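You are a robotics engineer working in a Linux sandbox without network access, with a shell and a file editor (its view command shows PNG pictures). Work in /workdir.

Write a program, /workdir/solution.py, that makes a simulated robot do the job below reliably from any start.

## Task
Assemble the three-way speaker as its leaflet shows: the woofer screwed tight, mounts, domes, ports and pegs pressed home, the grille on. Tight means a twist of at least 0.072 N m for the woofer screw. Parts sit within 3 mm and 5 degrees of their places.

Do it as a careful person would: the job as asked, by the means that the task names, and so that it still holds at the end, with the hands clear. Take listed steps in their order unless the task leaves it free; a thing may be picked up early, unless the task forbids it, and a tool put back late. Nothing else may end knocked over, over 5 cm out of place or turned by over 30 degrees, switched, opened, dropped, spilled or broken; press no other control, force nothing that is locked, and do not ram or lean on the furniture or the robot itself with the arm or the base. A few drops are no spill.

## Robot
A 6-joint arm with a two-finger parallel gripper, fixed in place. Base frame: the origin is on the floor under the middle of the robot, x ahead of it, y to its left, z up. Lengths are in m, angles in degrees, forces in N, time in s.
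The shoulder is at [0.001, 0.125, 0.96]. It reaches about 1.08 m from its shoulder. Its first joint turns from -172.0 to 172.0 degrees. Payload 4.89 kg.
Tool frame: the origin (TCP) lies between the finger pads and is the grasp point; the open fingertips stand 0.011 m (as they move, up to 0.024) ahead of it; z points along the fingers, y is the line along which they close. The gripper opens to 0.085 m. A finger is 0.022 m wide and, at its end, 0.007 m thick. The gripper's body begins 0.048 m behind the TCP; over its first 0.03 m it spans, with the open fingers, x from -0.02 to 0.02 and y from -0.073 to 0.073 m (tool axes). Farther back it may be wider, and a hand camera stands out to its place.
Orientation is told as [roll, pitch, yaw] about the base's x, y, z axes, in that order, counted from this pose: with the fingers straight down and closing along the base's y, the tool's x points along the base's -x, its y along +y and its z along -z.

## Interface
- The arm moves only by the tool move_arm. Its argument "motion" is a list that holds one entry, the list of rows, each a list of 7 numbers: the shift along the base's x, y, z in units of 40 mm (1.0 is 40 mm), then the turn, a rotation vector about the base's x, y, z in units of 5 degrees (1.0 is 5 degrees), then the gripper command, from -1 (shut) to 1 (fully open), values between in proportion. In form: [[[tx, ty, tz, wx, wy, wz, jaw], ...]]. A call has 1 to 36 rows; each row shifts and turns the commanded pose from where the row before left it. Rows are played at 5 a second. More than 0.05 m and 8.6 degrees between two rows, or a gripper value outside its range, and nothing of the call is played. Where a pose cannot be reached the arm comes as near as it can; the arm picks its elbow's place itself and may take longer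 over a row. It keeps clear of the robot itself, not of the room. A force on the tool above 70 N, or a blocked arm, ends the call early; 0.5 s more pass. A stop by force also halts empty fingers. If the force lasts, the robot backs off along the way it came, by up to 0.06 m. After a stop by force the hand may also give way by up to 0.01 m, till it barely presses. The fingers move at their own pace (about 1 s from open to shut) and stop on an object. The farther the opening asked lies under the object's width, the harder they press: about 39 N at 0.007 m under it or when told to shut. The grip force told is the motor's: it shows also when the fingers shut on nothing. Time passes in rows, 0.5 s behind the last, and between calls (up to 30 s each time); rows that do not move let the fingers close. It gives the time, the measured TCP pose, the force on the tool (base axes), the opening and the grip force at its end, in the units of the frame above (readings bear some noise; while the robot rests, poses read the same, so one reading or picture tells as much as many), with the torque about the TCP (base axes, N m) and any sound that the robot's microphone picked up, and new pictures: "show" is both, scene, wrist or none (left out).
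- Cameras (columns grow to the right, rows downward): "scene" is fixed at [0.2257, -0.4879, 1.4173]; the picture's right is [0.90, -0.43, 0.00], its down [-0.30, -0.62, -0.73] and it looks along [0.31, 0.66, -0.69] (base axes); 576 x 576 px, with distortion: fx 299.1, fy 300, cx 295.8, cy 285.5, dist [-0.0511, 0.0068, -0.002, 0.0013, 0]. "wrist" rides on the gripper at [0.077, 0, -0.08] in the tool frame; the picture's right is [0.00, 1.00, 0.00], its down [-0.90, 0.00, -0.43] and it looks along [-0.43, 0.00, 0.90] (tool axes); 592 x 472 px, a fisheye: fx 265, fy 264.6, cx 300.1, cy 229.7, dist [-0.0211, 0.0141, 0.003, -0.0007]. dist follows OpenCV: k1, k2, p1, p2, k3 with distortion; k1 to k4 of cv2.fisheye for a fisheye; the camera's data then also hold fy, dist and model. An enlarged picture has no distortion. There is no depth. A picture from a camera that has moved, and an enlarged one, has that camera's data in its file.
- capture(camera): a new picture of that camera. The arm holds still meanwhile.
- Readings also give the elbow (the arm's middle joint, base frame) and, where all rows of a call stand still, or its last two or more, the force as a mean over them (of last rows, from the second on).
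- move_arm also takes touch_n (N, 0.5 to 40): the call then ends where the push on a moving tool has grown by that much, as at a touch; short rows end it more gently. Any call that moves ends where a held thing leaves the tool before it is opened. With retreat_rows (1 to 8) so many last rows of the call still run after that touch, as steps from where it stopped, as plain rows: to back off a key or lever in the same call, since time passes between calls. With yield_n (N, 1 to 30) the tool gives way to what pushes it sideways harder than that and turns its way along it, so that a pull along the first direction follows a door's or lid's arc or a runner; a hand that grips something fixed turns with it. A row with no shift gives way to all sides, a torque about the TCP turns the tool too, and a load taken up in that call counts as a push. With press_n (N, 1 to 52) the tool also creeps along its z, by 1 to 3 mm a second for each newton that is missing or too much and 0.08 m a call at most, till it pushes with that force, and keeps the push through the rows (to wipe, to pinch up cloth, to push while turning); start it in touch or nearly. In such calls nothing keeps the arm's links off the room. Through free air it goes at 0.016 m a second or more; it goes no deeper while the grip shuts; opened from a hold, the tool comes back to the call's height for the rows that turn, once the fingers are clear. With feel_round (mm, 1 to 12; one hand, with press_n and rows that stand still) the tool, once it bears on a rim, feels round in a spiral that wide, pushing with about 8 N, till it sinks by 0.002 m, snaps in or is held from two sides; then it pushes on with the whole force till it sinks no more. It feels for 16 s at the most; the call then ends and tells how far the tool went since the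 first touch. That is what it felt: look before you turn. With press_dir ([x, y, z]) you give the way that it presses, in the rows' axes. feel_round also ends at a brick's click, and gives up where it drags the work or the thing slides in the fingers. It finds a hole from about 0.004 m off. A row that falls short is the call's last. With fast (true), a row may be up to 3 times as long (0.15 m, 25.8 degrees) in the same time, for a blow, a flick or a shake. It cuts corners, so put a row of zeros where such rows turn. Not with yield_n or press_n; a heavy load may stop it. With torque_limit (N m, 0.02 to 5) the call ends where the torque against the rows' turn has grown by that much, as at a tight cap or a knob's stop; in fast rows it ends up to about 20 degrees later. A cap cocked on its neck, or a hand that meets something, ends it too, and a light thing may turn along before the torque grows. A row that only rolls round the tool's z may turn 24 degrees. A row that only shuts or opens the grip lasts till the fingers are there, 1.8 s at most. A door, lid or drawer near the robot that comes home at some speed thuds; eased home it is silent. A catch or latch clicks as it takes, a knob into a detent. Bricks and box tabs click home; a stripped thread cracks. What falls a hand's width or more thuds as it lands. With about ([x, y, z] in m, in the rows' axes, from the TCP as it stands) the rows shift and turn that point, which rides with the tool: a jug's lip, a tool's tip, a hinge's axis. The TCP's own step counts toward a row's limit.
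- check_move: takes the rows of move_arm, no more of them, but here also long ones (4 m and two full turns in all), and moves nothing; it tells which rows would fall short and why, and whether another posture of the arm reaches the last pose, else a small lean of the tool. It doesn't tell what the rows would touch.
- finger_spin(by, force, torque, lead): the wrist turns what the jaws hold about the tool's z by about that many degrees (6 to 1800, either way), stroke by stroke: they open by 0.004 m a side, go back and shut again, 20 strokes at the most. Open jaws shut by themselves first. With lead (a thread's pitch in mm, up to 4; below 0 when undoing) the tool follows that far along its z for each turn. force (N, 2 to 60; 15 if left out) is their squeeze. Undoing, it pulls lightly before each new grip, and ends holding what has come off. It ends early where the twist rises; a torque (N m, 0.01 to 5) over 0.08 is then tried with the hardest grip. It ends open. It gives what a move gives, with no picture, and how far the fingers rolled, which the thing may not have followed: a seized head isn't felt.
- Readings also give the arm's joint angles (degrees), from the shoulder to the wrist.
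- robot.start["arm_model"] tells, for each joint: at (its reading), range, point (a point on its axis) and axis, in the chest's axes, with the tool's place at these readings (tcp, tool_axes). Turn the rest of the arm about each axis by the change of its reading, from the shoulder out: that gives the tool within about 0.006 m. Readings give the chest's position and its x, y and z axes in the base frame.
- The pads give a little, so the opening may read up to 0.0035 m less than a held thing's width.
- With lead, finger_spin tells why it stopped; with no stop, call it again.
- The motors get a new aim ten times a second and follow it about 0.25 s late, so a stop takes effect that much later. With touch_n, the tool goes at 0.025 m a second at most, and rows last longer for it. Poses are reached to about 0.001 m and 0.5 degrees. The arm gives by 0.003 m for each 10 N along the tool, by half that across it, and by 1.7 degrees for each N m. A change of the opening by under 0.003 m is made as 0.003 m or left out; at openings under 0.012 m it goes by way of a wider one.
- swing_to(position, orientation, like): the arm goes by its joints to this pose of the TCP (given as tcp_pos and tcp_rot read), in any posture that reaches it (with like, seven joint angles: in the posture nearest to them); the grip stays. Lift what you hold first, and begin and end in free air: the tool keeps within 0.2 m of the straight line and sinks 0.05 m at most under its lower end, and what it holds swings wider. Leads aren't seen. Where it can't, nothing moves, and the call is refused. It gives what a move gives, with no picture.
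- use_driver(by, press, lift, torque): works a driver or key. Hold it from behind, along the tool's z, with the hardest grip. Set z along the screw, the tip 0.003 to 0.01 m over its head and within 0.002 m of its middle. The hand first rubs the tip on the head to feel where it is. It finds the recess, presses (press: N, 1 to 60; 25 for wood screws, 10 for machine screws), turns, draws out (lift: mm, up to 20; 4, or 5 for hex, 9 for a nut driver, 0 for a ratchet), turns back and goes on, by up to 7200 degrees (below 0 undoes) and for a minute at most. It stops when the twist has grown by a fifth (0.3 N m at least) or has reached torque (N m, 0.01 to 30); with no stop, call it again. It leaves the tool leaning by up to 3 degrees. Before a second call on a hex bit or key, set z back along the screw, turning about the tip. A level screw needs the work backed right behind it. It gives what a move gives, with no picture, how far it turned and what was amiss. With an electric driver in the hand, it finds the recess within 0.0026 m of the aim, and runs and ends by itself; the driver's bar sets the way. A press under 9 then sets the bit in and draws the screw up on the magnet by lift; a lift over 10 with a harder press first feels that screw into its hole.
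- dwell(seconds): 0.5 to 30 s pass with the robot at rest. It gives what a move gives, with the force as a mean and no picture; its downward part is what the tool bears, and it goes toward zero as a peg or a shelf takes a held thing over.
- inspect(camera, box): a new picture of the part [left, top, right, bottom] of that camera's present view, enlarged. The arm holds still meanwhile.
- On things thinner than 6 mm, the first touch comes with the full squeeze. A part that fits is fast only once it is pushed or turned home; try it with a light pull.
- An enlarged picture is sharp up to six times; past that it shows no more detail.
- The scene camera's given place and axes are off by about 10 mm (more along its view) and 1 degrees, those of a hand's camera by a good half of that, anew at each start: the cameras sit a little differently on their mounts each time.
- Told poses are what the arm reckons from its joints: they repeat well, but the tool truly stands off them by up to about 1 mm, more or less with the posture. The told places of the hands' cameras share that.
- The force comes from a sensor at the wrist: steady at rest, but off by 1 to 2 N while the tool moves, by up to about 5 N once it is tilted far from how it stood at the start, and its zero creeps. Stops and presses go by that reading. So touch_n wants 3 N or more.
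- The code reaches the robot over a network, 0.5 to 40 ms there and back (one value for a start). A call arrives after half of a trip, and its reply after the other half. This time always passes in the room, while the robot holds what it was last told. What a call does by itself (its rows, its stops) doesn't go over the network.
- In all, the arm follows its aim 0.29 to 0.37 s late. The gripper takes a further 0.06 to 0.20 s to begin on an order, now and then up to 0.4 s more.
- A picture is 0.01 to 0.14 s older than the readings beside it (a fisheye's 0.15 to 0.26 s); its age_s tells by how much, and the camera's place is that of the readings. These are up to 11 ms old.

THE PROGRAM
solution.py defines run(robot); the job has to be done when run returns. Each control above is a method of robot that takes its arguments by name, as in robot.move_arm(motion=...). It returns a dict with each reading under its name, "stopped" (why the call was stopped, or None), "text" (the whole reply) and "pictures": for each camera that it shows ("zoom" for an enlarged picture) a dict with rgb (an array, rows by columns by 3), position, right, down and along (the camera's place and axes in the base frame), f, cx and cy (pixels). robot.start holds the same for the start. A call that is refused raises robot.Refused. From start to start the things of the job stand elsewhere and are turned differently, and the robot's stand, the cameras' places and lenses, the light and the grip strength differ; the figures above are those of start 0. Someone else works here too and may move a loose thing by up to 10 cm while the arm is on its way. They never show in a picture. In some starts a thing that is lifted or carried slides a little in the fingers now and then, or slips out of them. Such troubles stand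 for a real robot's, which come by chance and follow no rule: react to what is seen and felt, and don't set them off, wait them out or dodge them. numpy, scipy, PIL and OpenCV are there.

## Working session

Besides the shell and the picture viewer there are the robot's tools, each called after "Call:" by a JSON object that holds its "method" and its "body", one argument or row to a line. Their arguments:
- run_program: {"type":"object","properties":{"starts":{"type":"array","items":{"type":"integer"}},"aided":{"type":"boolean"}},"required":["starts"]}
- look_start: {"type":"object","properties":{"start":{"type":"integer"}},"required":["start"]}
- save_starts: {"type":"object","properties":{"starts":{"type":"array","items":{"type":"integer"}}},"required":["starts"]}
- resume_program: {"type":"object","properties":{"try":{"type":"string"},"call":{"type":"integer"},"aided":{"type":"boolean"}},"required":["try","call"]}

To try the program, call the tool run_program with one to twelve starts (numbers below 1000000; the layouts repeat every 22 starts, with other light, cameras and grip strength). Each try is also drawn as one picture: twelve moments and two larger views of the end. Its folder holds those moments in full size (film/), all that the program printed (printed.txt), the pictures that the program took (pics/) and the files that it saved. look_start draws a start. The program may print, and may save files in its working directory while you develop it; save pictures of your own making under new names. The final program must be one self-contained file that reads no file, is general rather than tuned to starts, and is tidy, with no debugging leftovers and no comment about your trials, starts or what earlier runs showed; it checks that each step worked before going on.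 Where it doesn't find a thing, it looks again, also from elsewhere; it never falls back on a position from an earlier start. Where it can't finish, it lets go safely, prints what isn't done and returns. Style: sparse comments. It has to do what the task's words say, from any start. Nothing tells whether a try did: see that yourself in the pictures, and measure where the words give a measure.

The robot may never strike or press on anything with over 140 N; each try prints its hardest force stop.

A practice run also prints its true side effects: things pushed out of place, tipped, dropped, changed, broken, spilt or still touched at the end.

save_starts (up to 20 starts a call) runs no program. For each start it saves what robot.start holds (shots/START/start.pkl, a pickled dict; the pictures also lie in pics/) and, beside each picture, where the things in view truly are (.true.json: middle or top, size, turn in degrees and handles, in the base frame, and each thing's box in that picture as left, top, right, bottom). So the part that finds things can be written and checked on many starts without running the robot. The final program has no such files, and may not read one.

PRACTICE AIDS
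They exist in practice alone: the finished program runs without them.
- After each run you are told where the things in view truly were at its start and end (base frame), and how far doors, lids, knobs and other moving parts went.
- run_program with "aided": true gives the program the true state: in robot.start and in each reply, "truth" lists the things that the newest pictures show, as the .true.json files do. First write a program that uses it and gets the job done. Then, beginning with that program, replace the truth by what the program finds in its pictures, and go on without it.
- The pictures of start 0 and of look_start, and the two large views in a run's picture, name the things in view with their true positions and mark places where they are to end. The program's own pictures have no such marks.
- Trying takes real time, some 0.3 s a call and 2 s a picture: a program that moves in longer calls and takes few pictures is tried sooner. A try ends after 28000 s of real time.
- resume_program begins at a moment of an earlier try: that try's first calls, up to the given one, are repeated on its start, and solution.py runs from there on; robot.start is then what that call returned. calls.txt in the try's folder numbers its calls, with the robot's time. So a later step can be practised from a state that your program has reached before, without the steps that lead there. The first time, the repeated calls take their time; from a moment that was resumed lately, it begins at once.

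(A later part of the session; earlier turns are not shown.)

Call:
{"method": "run_program", "body": {
  "starts": [139,141,142,143,144,145]
}}

```text
start 139: the program ran to its end; ended at 1566 s after 804 calls; force stops 0; side effects: none; picture: runs/056_start139/film.png
truly, at the start (base frame, m): three-way cabinet middle [0.692, 0.408, 0.758], turned -45.0 degrees; square woofer middle [0.958, 0.337, 0.753], turned -9.0 degrees; slatted grille middle [0.509, 0.663, 0.725], turned -43.0 degrees; woofer screw middle [0.578, 0.225, 0.723], turned -31.0 degrees; midrange mount middle [0.488, 0.339, 0.74], turned 39.0 degrees; dome midrange middle [0.809, 0.19, 0.739], turned 95.0 degrees; tweeter mount middle [0.516, 0.24, 0.735], turned -31.0 degrees; dome tweeter middle [0.666, 0.255, 0.734], turned -169.0 degrees; bass port middle [0.617, 0.183, 0.736], turned -16.0 degrees; bass port middle [0.593, 0.301, 0.736], turned -26.0 degrees; grille peg middle [0.537, 0.412, 0.727], turned -149.0 degrees; grille peg middle [0.426, 0.363, 0.727], turned 54.0 degrees; grille peg middle [0.553, 0.354, 0.727], turned -149.0 degrees; grille peg middle [0.302, 0.565, 0.727], turned -155.0 degrees; screw block middle [0.753, 0.131, 0.73], turned -45.0 degrees
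truly, at the end (base frame, m): three-way cabinet middle [0.691, 0.407, 0.758], turned -44.0 degrees; square woofer middle [0.647, 0.45, 0.785], turned 45.0 degrees; slatted grille middle [0.691, 0.407, 0.831], turned -44.0 degrees; midrange mount middle [0.708, 0.39, 0.782], turned 42.0 degrees; dome midrange middle [0.708, 0.39, 0.795], turned 110.0 degrees; tweeter mount middle [0.763, 0.337, 0.787], turned -30.0 degrees; dome tweeter middle [0.763, 0.337, 0.8], turned -167.0 degrees; bass port middle [0.705, 0.324, 0.778], turned -88.0 degrees; bass port middle [0.774, 0.394, 0.778], turned -106.0 degrees; grille peg middle [0.735, 0.271, 0.812], turned 163.0 degrees; leaflet middle [0.862, 0.666, 0.853], turned -50.0 degrees; screw block middle [0.753, 0.131, 0.73], turned -45.0 degrees
truly, parts that move: way bar (green end pushed in: it drives in; red: o slides from -5 (shut) to 5 (open) mm: 5 at the start, 5 to 5 on the way, 5 at the end; electric cross screwdriver shaft turns from 0 (shut) to 360 (open) degrees: 0 at the start, 0 to 0 on the way, 0 at the end
stopped in row 10: the held thing left the tool; trying again
stopped in row 15: the held thing left the tool; trying again
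stopped in row 5: the held thing left the tool; trying again
the screw is not tight; trying again
the screw is not tight; trying again
stopped in row 15: the held thing left the tool; trying again
The speaker is assembled.

start 141: the program ran to its end; ended at 1352 s after 666 calls; force stops 0; side effects: none; picture: runs/056_start141/film.png
truly, at the start (base frame, m): three-way cabinet middle [0.742, 0.389, 0.758], turned -45.0 degrees; square woofer middle [1.028, 0.299, 0.753], turned -51.0 degrees; slatted grille middle [0.54, 0.617, 0.725], turned -40.0 degrees; midrange mount middle [0.579, 0.244, 0.74], turned -114.0 degrees; dome midrange middle [0.931, 0.38, 0.739], turned 131.0 degrees; tweeter mount middle [0.668, 0.167, 0.735], turned 29.0 degrees; dome tweeter middle [0.909, 0.152, 0.734], turned 50.0 degrees; bass port middle [0.646, 0.294, 0.736], turned -128.0 degrees; bass port middle [0.918, -0.017, 0.736], turned -102.0 degrees; grille peg middle [0.447, 0.537, 0.727], turned 124.0 degrees; grille peg middle [0.634, 0.666, 0.729], turned -17.0 degrees; grille peg middle [0.384, 0.42, 0.727], turned 98.0 degrees; grille peg middle [0.382, 0.583, 0.727], turned 79.0 degrees; screw block middle [0.788, 0.095, 0.73], turned -45.0 degrees
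truly, at the end (base frame, m): three-way cabinet middle [0.742, 0.392, 0.758], turned -45.0 degrees; square woofer middle [0.698, 0.436, 0.785], turned -45.0 degrees; slatted grille middle [0.741, 0.392, 0.831], turned -45.0 degrees; midrange mount middle [0.759, 0.375, 0.782], turned -129.0 degrees; dome midrange middle [0.759, 0.375, 0.795], turned 159.0 degrees; tweeter mount middle [0.812, 0.321, 0.787], turned 44.0 degrees; dome tweeter middle [0.812, 0.321, 0.8], turned 65.0 degrees; bass port middle [0.755, 0.309, 0.778], turned -125.0 degrees; bass port middle [0.824, 0.378, 0.778], turned 150.0 degrees; grille peg middle [0.784, 0.256, 0.812], turned -15.0 degrees; grille peg middle [0.7, 0.528, 0.812], turned -174.0 degrees; leaflet middle [0.923, 0.619, 0.853], turned -39.0 degrees; screw block middle [0.788, 0.095, 0.73], turned -45.0 degrees; electric cross screwdriver middle [1.018, 0.106, 0.879], turned 9.0 degrees; peg block middle [0.424, 0.467, 0.73], turned -45.0 degrees
the midrange mount is not where it was; trying again
The speaker is assembled.

start 142: the program ran to its end; ended at 1207 s after 595 calls; force stops 0; side effects: none; picture: runs/056_start142/film.png
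truly, at the start (base frame, m): three-way cabinet middle [0.758, 0.478, 0.758], turned -41.0 degrees; square woofer middle [0.988, 0.32, 0.753], turned 33.0 degrees; slatted grille middle [0.541, 0.696, 0.725], turned -49.0 degrees; woofer screw middle [0.697, 0.361, 0.723], turned -121.0 degrees; woofer screw middle [0.67, 0.38, 0.723], turned -32.0 degrees; midrange mount middle [0.355, 0.679, 0.74], turned 147.0 degrees; dome midrange middle [0.879, 0.263, 0.739], turned -58.0 degrees; tweeter mount middle [0.587, 0.452, 0.735], turned -38.0 degrees; dome tweeter middle [0.696, 0.159, 0.734], turned -171.0 degrees; bass port middle [0.67, 0.305, 0.736], turned -40.0 degrees; bass port middle [0.605, 0.241, 0.735], turned -121.0 degrees; grille peg middle [0.374, 0.535, 0.727], turned 117.0 degrees; grille peg middle [0.312, 0.544, 0.727], turned 120.0 degrees; grille peg middle [0.479, 0.569, 0.727], turned -98.0 degrees; grille peg middle [0.291, 0.619, 0.727], turned -62.0 degrees; screw block middle [0.788, 0.166, 0.73], turned -45.0 degrees
truly, at the end (base frame, m): three-way cabinet middle [0.754, 0.479, 0.758], turned -40.0 degrees; square woofer middle [0.707, 0.519, 0.785], turned 50.0 degrees; slatted grille middle [0.754, 0.479, 0.831], turned -40.0 degrees; midrange mount middle [0.773, 0.464, 0.782], turned 107.0 degrees; dome midrange middle [0.773, 0.464, 0.795], turned -39.0 degrees; tweeter mount middle [0.831, 0.414, 0.787], turned -49.0 degrees; dome tweeter middle [0.831, 0.414, 0.8], turned -150.0 degrees; bass port middle [0.838, 0.472, 0.778], turned -115.0 degrees; bass port middle [0.775, 0.398, 0.778], turned -97.0 degrees; grille peg middle [0.808, 0.347, 0.812], turned 125.0 degrees; leaflet middle [0.972, 0.646, 0.853], turned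 -41.0 degrees; screw block middle [0.788, 0.166, 0.73], turned -45.0 degrees
The speaker is assembled.

start 143: the program ran to its end; ended at 1391 s after 684 calls; force stops 0; side effects: none; picture: runs/056_start143/film.png
truly, at the start (base frame, m): three-way cabinet middle [0.59, 0.479, 0.758], turned -37.0 degrees; square woofer middle [0.863, 0.382, 0.753], turned 64.0 degrees; slatted grille middle [0.368, 0.715, 0.725], turned -32.0 degrees; woofer screw middle [0.712, 0.199, 0.723], turned -141.0 degrees; woofer screw middle [0.714, 0.332, 0.723], turned 54.0 degrees; woofer screw middle [0.609, 0.138, 0.723], turned 13.0 degrees; midrange mount middle [0.507, 0.326, 0.74], turned 81.0 degrees; dome midrange middle [0.667, 0.265, 0.739], turned -148.0 degrees; tweeter mount middle [0.317, 0.433, 0.735], turned -175.0 degrees; dome tweeter middle [0.528, 0.175, 0.734], turned 163.0 degrees; bass port middle [0.427, 0.295, 0.736], turned 52.0 degrees; bass port middle [0.666, 0.069, 0.736], turned -95.0 degrees; grille peg middle [0.396, 0.351, 0.727], turned -160.0 degrees; grille peg middle [0.145, 0.661, 0.727], turned 44.0 degrees; grille peg middle [0.399, 0.807, 0.727], turned -56.0 degrees; grille peg middle [0.507, 0.717, 0.737], turned 45.0 degrees
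truly, at the end (base frame, m): three-way cabinet middle [0.591, 0.475, 0.758], turned -38.0 degrees; square woofer middle [0.541, 0.513, 0.785], turned 53.0 degrees; slatted grille middle [0.591, 0.476, 0.831], turned -38.0 degrees; midrange mount middle [0.61, 0.46, 0.782], turned 74.0 degrees; dome midrange middle [0.61, 0.46, 0.795], turned -125.0 degrees; tweeter mount middle [0.67, 0.414, 0.787], turned 164.0 degrees; dome tweeter middle [0.67, 0.414, 0.8], turned -177.0 degrees; bass port middle [0.615, 0.395, 0.778], turned 142.0 degrees; bass port middle [0.675, 0.472, 0.778], turned -125.0 degrees; grille peg middle [0.651, 0.346, 0.812], turned 144.0 degrees; leaflet middle [0.718, 0.733, 0.853], turned -46.0 degrees; electric cross screwdriver middle [0.818, 0.163, 0.879], turned 30.0 degrees; screw block middle [0.612, 0.202, 0.73], turned -45.0 degrees; way bar (green end pushed in: it drives in; red: o middle [0.82, 0.159, 0.828], slid to 0.005 (shut -0.005, open 0.005); cross screwdriver middle [0.889, 0.205, 0.821], turned 30.0 degrees
truly, parts that move: way bar (green end pushed in: it drives in; red: o slides from -5 (shut) to 5 (open) mm: 5 at the start, 5 to 5 on the way, 5 at the end
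the woofer was not gripped; trying again
the cabinet was not made out; trying again
stopped in row 4: the held thing left the tool; trying again
The speaker is assembled.

start 144: the program ran to its end; ended at 1255 s after 643 calls; force stops 0; side effects: none; picture: runs/056_start144/film.png
truly, at the start (base frame, m): three-way cabinet middle [0.697, 0.428, 0.758], turned 56.0 degrees; square woofer middle [0.92, 0.297, 0.753], turned -128.0 degrees; slatted grille middle [0.543, 0.673, 0.725], turned -47.0 degrees; woofer screw middle [0.552, 0.229, 0.723], turned -41.0 degrees; midrange mount middle [0.451, 0.335, 0.74], turned 141.0 degrees; dome midrange middle [0.76, 0.25, 0.739], turned -2.0 degrees; tweeter mount middle [0.513, 0.285, 0.735], turned 78.0 degrees; dome tweeter middle [0.833, 0.067, 0.734], turned 117.0 degrees; bass port middle [0.733, 0.158, 0.736], turned 127.0 degrees; bass port middle [0.69, 0.024, 0.736], turned -92.0 degrees; grille peg middle [0.226, 0.505, 0.727], turned 100.0 degrees; grille peg middle [0.441, 0.516, 0.727], turned -141.0 degrees; grille peg middle [0.527, 0.738, 0.737], turned -9.0 degrees; grille peg middle [0.355, 0.369, 0.727], turned -128.0 degrees; screw block middle [0.718, 0.095, 0.73], turned -45.0 degrees
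truly, at the end (base frame, m): three-way cabinet middle [0.697, 0.426, 0.758], turned 57.0 degrees; square woofer middle [0.663, 0.374, 0.785], turned -123.0 degrees; slatted grille middle [0.697, 0.426, 0.831], turned -124.0 degrees; midrange mount middle [0.71, 0.446, 0.782], turned 31.0 degrees; dome midrange middle [0.71, 0.446, 0.795], turned 10.0 degrees; tweeter mount middle [0.752, 0.509, 0.787], turned 90.0 degrees; dome tweeter middle [0.752, 0.509, 0.8], turned 143.0 degrees; bass port middle [0.775, 0.456, 0.778], turned 132.0 degrees; bass port middle [0.693, 0.51, 0.778], turned 121.0 degrees; grille peg middle [0.821, 0.495, 0.812], turned -155.0 degrees; grille peg middle [0.711, 0.568, 0.812], turned 161.0 degrees; leaflet middle [0.894, 0.611, 0.853], turned -45.0 degrees
The speaker is assembled.

start 145: the program ran to its end; ended at 1385 s after 729 calls; force stops 0; side effects: none; picture: runs/056_start145/film.png
truly, at the start (base frame, m): three-way cabinet middle [0.672, 0.389, 0.758], turned -45.0 degrees; square woofer middle [0.915, 0.255, 0.753], turned 6.0 degrees; slatted grille middle [0.454, 0.671, 0.725], turned -53.0 degrees; midrange mount middle [0.459, 0.34, 0.74], turned 164.0 degrees; dome midrange middle [0.832, 0.183, 0.739], turned 44.0 degrees; tweeter mount middle [0.728, 0.513, 0.735], turned 135.0 degrees; dome tweeter middle [0.63, 0.101, 0.734], turned -32.0 degrees; bass port middle [0.566, 0.277, 0.736], turned -69.0 degrees; bass port middle [0.664, 0.051, 0.736], turned -129.0 degrees; grille peg middle [0.309, 0.656, 0.727], turned -169.0 degrees; grille peg middle [0.541, 0.662, 0.736], turned -109.0 degrees; grille peg middle [0.584, 0.589, 0.736], turned -50.0 degrees; grille peg middle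 [0.513, 0.6, 0.736], turned -119.0 degrees; peg block middle [0.354, 0.467, 0.73], turned -45.0 degrees
truly, at the end (base frame, m): three-way cabinet middle [0.671, 0.387, 0.758], turned -45.0 degrees; square woofer middle [0.626, 0.43, 0.785], turned 46.0 degrees; slatted grille middle [0.671, 0.387, 0.831], turned -45.0 degrees; midrange mount middle [0.688, 0.37, 0.782], turned 149.0 degrees; dome midrange middle [0.688, 0.37, 0.795], turned 60.0 degrees; tweeter mount middle [0.742, 0.317, 0.787], turned 119.0 degrees; dome tweeter middle [0.742, 0.317, 0.8], turned -16.0 degrees; bass port middle [0.685, 0.305, 0.778], turned -147.0 degrees; bass port middle [0.753, 0.374, 0.778], turned -71.0 degrees; grille peg middle [0.535, 0.428, 0.812], turned 165.0 degrees; grille peg middle [0.807, 0.346, 0.812], turned 134.0 degrees; grille peg middle [0.714, 0.252, 0.812], turned -61.0 degrees; grille peg middle [0.627, 0.523, 0.812], turned 166.0 degrees; leaflet middle [0.892, 0.543, 0.853], turned -44.0 degrees; screw block middle [0.718, 0.095, 0.73], turned -45.0 degrees; electric cross screwdriver middle [0.966, 0.085, 0.879], turned 61.0 degrees
truly, parts that move: electric cross screwdriver shaft turns from 0 (shut) to 360 (open) degrees: 0 at the start, 0 to 0 on the way, 0 at the end; way bar (green end pushed in: it drives in; red: o slides from -5 (shut) to 5 (open) mm: 5 at the start, 5 to 5 on the way, 5 at the end
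The speaker is assembled.
```

View /workdir/runs/056_start139/film.png

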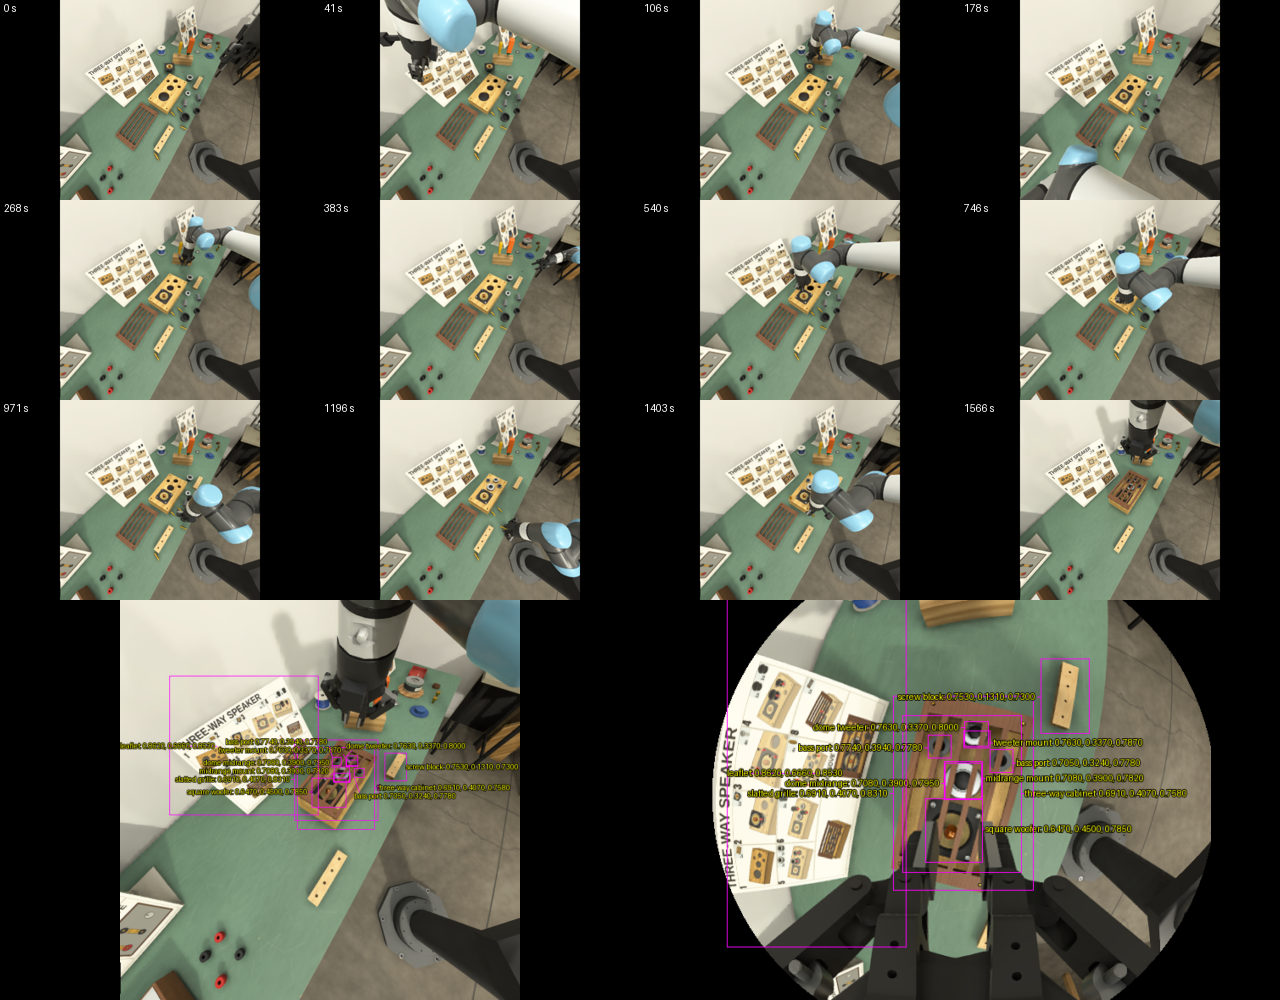

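```bash
cd /workdir; ls runs/056_start139 runs/056_start139/film; ls runs/056_start139/pics | wc -l; grep -n -i "left the tool" runs/056_start139/calls.txt | cut -c1-250; head -3 runs/056_start139/calls.txt | cut -c1-300
```

```text
runs/056_start139:
calls.txt
film
film.png
pics
printed.txt
solution.py

runs/056_start139/film:
00_0s.png
01_41s.png
02_106s.png
03_178s.png
04_268s.png
05_383s.png
06_540s.png
07_746s.png
08_971s.png
09_1196s.png
10_1403s.png
11_1566s.png
396
1 0.0 s capture
2 3.3 s inspect
3 9.2 s move_arm
```

Call:
{"method": "run_program", "body": {
  "starts": [147,149,150,151,154,155]
}}

```text
start 147: the program ran to its end; ended at 1443 s after 720 calls; force stops 0; side effects: none; picture: runs/057_start147/film.png
truly, at the start (base frame, m): three-way cabinet middle [0.672, 0.389, 0.758], turned -45.0 degrees; square woofer middle [0.915, 0.314, 0.753], turned 67.0 degrees; slatted grille middle [0.46, 0.661, 0.725], turned -35.0 degrees; midrange mount middle [0.386, 0.383, 0.74], turned -10.0 degrees; dome midrange middle [0.624, 0.239, 0.739], turned 23.0 degrees; tweeter mount middle [0.514, 0.313, 0.735], turned 15.0 degrees; dome tweeter middle [0.885, 0.032, 0.734], turned -116.0 degrees; bass port middle [0.737, 0.174, 0.736], turned 138.0 degrees; bass port middle [0.845, 0.131, 0.736], turned -12.0 degrees; grille peg middle [0.518, 0.738, 0.73], turned 55.0 degrees; grille peg middle [0.472, 0.62, 0.727], turned 56.0 degrees; grille peg middle [0.258, 0.616, 0.727], turned -125.0 degrees; grille peg middle [0.539, 0.542, 0.737], turned 111.0 degrees; peg block middle [0.323, 0.529, 0.73], turned -68.0 degrees
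truly, at the end (base frame, m): three-way cabinet middle [0.673, 0.388, 0.758], turned -45.0 degrees; square woofer middle [0.629, 0.432, 0.785], turned 45.0 degrees; slatted grille middle [0.673, 0.388, 0.831], turned -45.0 degrees; midrange mount middle [0.69, 0.371, 0.782], turned -41.0 degrees; dome midrange middle [0.69, 0.371, 0.795], turned 24.0 degrees; tweeter mount middle [0.744, 0.317, 0.787], turned 16.0 degrees; dome tweeter middle [0.744, 0.317, 0.8], turned -99.0 degrees; bass port middle [0.686, 0.305, 0.778], turned 138.0 degrees; bass port middle [0.756, 0.375, 0.778], turned -56.0 degrees; grille peg middle [0.716, 0.252, 0.812], turned 104.0 degrees; leaflet middle [0.859, 0.634, 0.853], turned -42.0 degrees; electric cross screwdriver middle [0.989, 0.179, 0.879], turned 45.0 degrees; screw block middle [0.718, 0.095, 0.73], turned -45.0 degrees
truly, parts that move: way bar (green end pushed in: it drives in; red: o slides from -5 (shut) to 5 (open) mm: 5 at the start, 5 to 5 on the way, 5 at the end; electric cross screwdriver shaft turns from 0 (shut) to 360 (open) degrees: 0 at the start, 0 to 0 on the way, 0 at the end
stopped in row 14: the held thing left the tool; trying again
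stopped in row 4: the held thing left the tool; trying again
The speaker is assembled.

start 149: the program ran to its end; ended at 1314 s after 693 calls; force stops 0; side effects: none; picture: runs/057_start149/film.png
truly, at the start (base frame, m): three-way cabinet middle [0.766, 0.325, 0.758], turned 135.0 degrees; square woofer middle [0.985, 0.237, 0.753], turned -54.0 degrees; slatted grille middle [0.528, 0.599, 0.725], turned -34.0 degrees; woofer screw middle [0.695, 0.196, 0.724], turned -164.0 degrees; woofer screw middle [0.588, 0.155, 0.723], turned -53.0 degrees; midrange mount middle [0.516, 0.286, 0.74], turned 73.0 degrees; dome midrange middle [0.953, 0.113, 0.739], turned -135.0 degrees; tweeter mount middle [0.608, 0.258, 0.735], turned 134.0 degrees; dome tweeter middle [0.749, -0.013, 0.734], turned -41.0 degrees; bass port middle [0.665, 0.099, 0.736], turned -49.0 degrees; bass port middle [0.922, -0.071, 0.736], turned -96.0 degrees; grille peg middle [0.543, 0.626, 0.737], turned -65.0 degrees; grille peg middle [0.524, 0.182, 0.727], turned 145.0 degrees; grille peg middle [0.701, 0.569, 0.727], turned -19.0 degrees; grille peg middle [0.348, 0.54, 0.727], turned 27.0 degrees; screw block middle [0.788, 0.025, 0.73], turned -45.0 degrees
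truly, at the end (base frame, m): three-way cabinet middle [0.765, 0.324, 0.758], turned 135.0 degrees; square woofer middle [0.809, 0.28, 0.785], turned -46.0 degrees; slatted grille middle [0.766, 0.325, 0.831], turned -45.0 degrees; midrange mount middle [0.748, 0.341, 0.782], turned 59.0 degrees; dome midrange middle [0.748, 0.341, 0.795], turned -120.0 degrees; tweeter mount middle [0.695, 0.396, 0.787], turned 148.0 degrees; dome tweeter middle [0.695, 0.396, 0.8], turned -12.0 degrees; bass port middle [0.682, 0.338, 0.778], turned -103.0 degrees; bass port middle [0.752, 0.407, 0.778], turned -91.0 degrees; grille peg middle [0.724, 0.461, 0.812], turned -45.0 degrees; leaflet middle [0.935, 0.556, 0.853], turned -44.0 degrees; screw block middle [0.788, 0.025, 0.73], turned -45.0 degrees; electric cross screwdriver middle [1.018, 0.01, 0.879], turned 44.0 degrees
the screw is not tight; trying again
stopped in row 8: the held thing left the tool; trying again
The speaker is assembled.

start 150: the program ran to its end; ended at 1428 s after 705 calls; force stops 0; side effects: none; picture: runs/057_start150/film.png
truly, at the start (base frame, m): three-way cabinet middle [0.778, 0.354, 0.758], turned -45.0 degrees; square woofer middle [1.041, 0.283, 0.753], turned -26.0 degrees; slatted grille middle [0.555, 0.576, 0.725], turned -45.0 degrees; woofer screw middle [0.685, 0.233, 0.723], turned 108.0 degrees; midrange mount middle [0.56, 0.312, 0.74], turned 79.0 degrees; dome midrange middle [0.797, -0.013, 0.739], turned -122.0 degrees; tweeter mount middle [0.913, 0.414, 0.735], turned -146.0 degrees; dome tweeter middle [0.921, 0.169, 0.734], turned -87.0 degrees; bass port middle [0.735, 0.196, 0.736], turned 66.0 degrees; bass port middle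 [0.664, 0.162, 0.736], turned 41.0 degrees; grille peg middle [0.577, 0.403, 0.727], turned -31.0 degrees; grille peg middle [0.645, 0.263, 0.727], turned 35.0 degrees; grille peg middle [0.723, 0.534, 0.727], turned 127.0 degrees; grille peg middle [0.777, 0.535, 0.727], turned -170.0 degrees; screw block middle [0.824, 0.06, 0.73], turned -45.0 degrees; electric cross screwdriver middle [1.054, 0.003, 0.879], turned 55.0 degrees
truly, at the end (base frame, m): three-way cabinet middle [0.778, 0.355, 0.758], turned -44.0 degrees; square woofer middle [0.733, 0.399, 0.785], turned -44.0 degrees; slatted grille middle [0.778, 0.356, 0.831], turned -44.0 degrees; midrange mount middle [0.795, 0.339, 0.782], turned 64.0 degrees; dome midrange middle [0.795, 0.339, 0.795], turned -92.0 degrees; tweeter mount middle [0.849, 0.286, 0.787], turned -146.0 degrees; dome tweeter middle [0.849, 0.286, 0.8], turned -86.0 degrees; bass port middle [0.792, 0.273, 0.778], turned 152.0 degrees; bass port middle [0.861, 0.343, 0.778], turned 137.0 degrees; grille peg middle [0.914, 0.315, 0.812], turned -83.0 degrees; grille peg middle [0.822, 0.22, 0.812], turned 165.0 degrees; leaflet middle [1.0, 0.576, 0.853], turned -45.0 degrees; screw block middle [0.824, 0.06, 0.73], turned -45.0 degrees
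the screw does not lie still; trying again
stopped in row 4: the held thing left the tool; trying again
stopped in row 4: the held thing left the tool; trying again
stopped in row 4: the held thing left the tool; trying again
The speaker is assembled.

start 151: the program ran to its end; ended at 1424 s after 683 calls; force stops 0; side effects: none; picture: runs/057_start151/film.png
truly, at the start (base frame, m): three-way cabinet middle [0.363, 0.648, 0.758], turned 2.0 degrees; square woofer middle [0.598, 0.721, 0.753], turned 19.0 degrees; slatted grille middle [0.011, 0.739, 0.725], turned 23.0 degrees; woofer screw middle [0.471, 0.445, 0.723], turned 14.0 degrees; woofer screw middle [0.286, 0.528, 0.723], turned -131.0 degrees; woofer screw middle [0.532, 0.554, 0.723], turned 128.0 degrees; midrange mount middle [0.206, 0.413, 0.74], turned -84.0 degrees; dome midrange middle [0.765, 0.522, 0.739], turned -132.0 degrees; tweeter mount middle [0.156, 0.565, 0.735], turned 90.0 degrees; dome tweeter middle [0.325, 0.468, 0.734], turned 98.0 degrees; bass port middle [0.494, 0.788, 0.736], turned -44.0 degrees; bass port middle [0.644, 0.587, 0.736], turned -165.0 degrees; grille peg middle [0.144, 0.689, 0.73], turned -75.0 degrees; grille peg middle [0.052, 0.805, 0.737], turned -91.0 degrees; grille peg middle [0.238, 0.789, 0.727], turned -124.0 degrees; grille peg middle [-0.005, 0.748, 0.737], turned -97.0 degrees
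truly, at the end (base frame, m): three-way cabinet middle [0.364, 0.649, 0.758], turned 2.0 degrees; square woofer middle [0.302, 0.647, 0.785], turned 1.0 degrees; slatted grille middle [0.364, 0.649, 0.831], turned 2.0 degrees; midrange mount middle [0.388, 0.65, 0.782], turned -83.0 degrees; dome midrange middle [0.388, 0.65, 0.795], turned -100.0 degrees; tweeter mount middle [0.464, 0.652, 0.787], turned 77.0 degrees; dome tweeter middle [0.464, 0.652, 0.8], turned 100.0 degrees; bass port middle [0.43, 0.7, 0.778], turned -88.0 degrees; bass port middle [0.433, 0.602, 0.778], turned 167.0 degrees; grille peg middle [0.488, 0.719, 0.812], turned 163.0 degrees; grille peg middle [0.492, 0.587, 0.812], turned -157.0 degrees; screw block middle [0.59, 0.475, 0.73], turned 0.0 degrees; electric cross screwdriver middle [0.747, 0.64, 0.879], turned 68.0 degrees; leaflet middle [0.461, 0.958, 0.853], turned -2.0 degrees
stopped in row 4: the held thing left the tool; trying again
the peg is not where it was; trying again
The speaker is assembled.

start 154: the program ran to its end; ended at 1377 s after 677 calls; force stops 0; side effects: none; picture: runs/057_start154/film.png
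truly, at the start (base frame, m): three-way cabinet middle [0.761, 0.528, 0.758], turned 45.0 degrees; square woofer middle [0.876, 0.364, 0.753], turned -53.0 degrees; slatted grille middle [0.513, 0.739, 0.725], turned -26.0 degrees; midrange mount middle [0.521, 0.38, 0.74], turned -158.0 degrees; dome midrange middle [0.834, 0.237, 0.739], turned -73.0 degrees; tweeter mount middle [0.692, 0.255, 0.735], turned -67.0 degrees; dome tweeter middle [0.788, 0.08, 0.734], turned 165.0 degrees; bass port middle [0.604, 0.266, 0.736], turned 62.0 degrees; bass port middle [0.947, 0.056, 0.736], turned -11.0 degrees; grille peg middle [0.539, 0.661, 0.737], turned 7.0 degrees; grille peg middle [0.575, 0.703, 0.736], turned 64.0 degrees; grille peg middle [0.598, 0.727, 0.737], turned 115.0 degrees; grille peg middle [0.485, 0.648, 0.732], turned -92.0 degrees
truly, at the end (base frame, m): three-way cabinet middle [0.762, 0.524, 0.758], turned 45.0 degrees; square woofer middle [0.718, 0.481, 0.785], turned -45.0 degrees; slatted grille middle [0.762, 0.524, 0.831], turned -136.0 degrees; midrange mount middle [0.779, 0.541, 0.782], turned -158.0 degrees; dome midrange middle [0.779, 0.541, 0.795], turned 27.0 degrees; tweeter mount middle [0.833, 0.594, 0.787], turned 170.0 degrees; dome tweeter middle [0.833, 0.594, 0.8], turned 58.0 degrees; bass port middle [0.845, 0.537, 0.778], turned -123.0 degrees; grille peg middle [0.805, 0.66, 0.812], turned -164.0 degrees; grille peg middle [0.898, 0.566, 0.812], turned -166.0 degrees; leaflet middle [0.959, 0.692, 0.853], turned -45.0 degrees; peg block middle [0.424, 0.537, 0.73], turned -45.0 degrees
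stopped in row 4: the held thing left the tool; trying again
The speaker is assembled.

start 155: the program ran to its end; ended at 166 s after 102 calls; force stops 0; side effects: none; picture: runs/057_start155/film.png
truly, at the start (base frame, m): three-way cabinet middle [0.752, 0.474, 0.758], turned 137.0 degrees; square woofer middle [1.019, 0.371, 0.753], turned 147.0 degrees; slatted grille middle [0.511, 0.683, 0.725], turned -41.0 degrees; midrange mount middle [0.548, 0.387, 0.74], turned 99.0 degrees; dome midrange middle [0.946, 0.244, 0.739], turned -128.0 degrees; tweeter mount middle [0.663, 0.355, 0.735], turned -49.0 degrees; dome tweeter middle [0.875, 0.086, 0.734], turned -113.0 degrees; bass port middle [0.619, 0.242, 0.736], turned 142.0 degrees; bass port middle [0.848, 0.285, 0.736], turned 117.0 degrees; grille peg middle [0.516, 0.68, 0.737], turned -155.0 degrees; grille peg middle [0.584, 0.705, 0.737], turned -146.0 degrees; grille peg middle [0.615, 0.392, 0.727], turned -149.0 degrees; grille peg middle [0.651, 0.291, 0.727], turned 68.0 degrees; peg block middle [0.424, 0.537, 0.73], turned -45.0 degrees
truly, at the end (base frame, m): three-way cabinet middle [0.752, 0.474, 0.758], turned 137.0 degrees; square woofer middle [1.053, 0.44, 0.753], turned 157.0 degrees; slatted grille middle [0.511, 0.683, 0.725], turned -41.0 degrees; woofer screw middle [0.85, 0.202, 0.723], turned -73.0 degrees; midrange mount middle [0.548, 0.387, 0.74], turned 99.0 degrees; dome midrange middle [0.946, 0.244, 0.739], turned -128.0 degrees; tweeter mount middle [0.663, 0.355, 0.735], turned -49.0 degrees; dome tweeter middle [0.875, 0.086, 0.734], turned -113.0 degrees; bass port middle [0.619, 0.242, 0.736], turned 142.0 degrees; bass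 port middle [0.848, 0.285, 0.736], turned 117.0 degrees; grille peg middle [0.516, 0.68, 0.737], turned -155.0 degrees; grille peg middle [0.584, 0.705, 0.737], turned -146.0 degrees; grille peg middle [0.615, 0.392, 0.727], turned -149.0 degrees; grille peg middle [0.651, 0.291, 0.727], turned 68.0 degrees; leaflet middle [0.895, 0.7, 0.853], turned -36.0 degrees; screw block middle [0.788, 0.166, 0.73], turned -45.0 degrees
truly, parts that move: way bar (green end pushed in: it drives in; red: o slides from -5 (shut) to 5 (open) mm: 5 at the start, 5 to 5 on the way, 5 at the end
the woofer is not where it was; trying again
the woofer cannot be got at; trying again
the woofer cannot be got at
Not done: woofer seated, screw 1 set in, screw 2 set in, screw 3 set in, screw 4 set in, screw 1 tight, screw 2 tight, screw 3 tight, screw 4 tight, midrange mount home, tweeter mount home, midrange dome home, tweeter dome home, port 1 home, port 2 home, peg 1 home, peg 2 home, peg 3 home, peg 4 home, grille home
```

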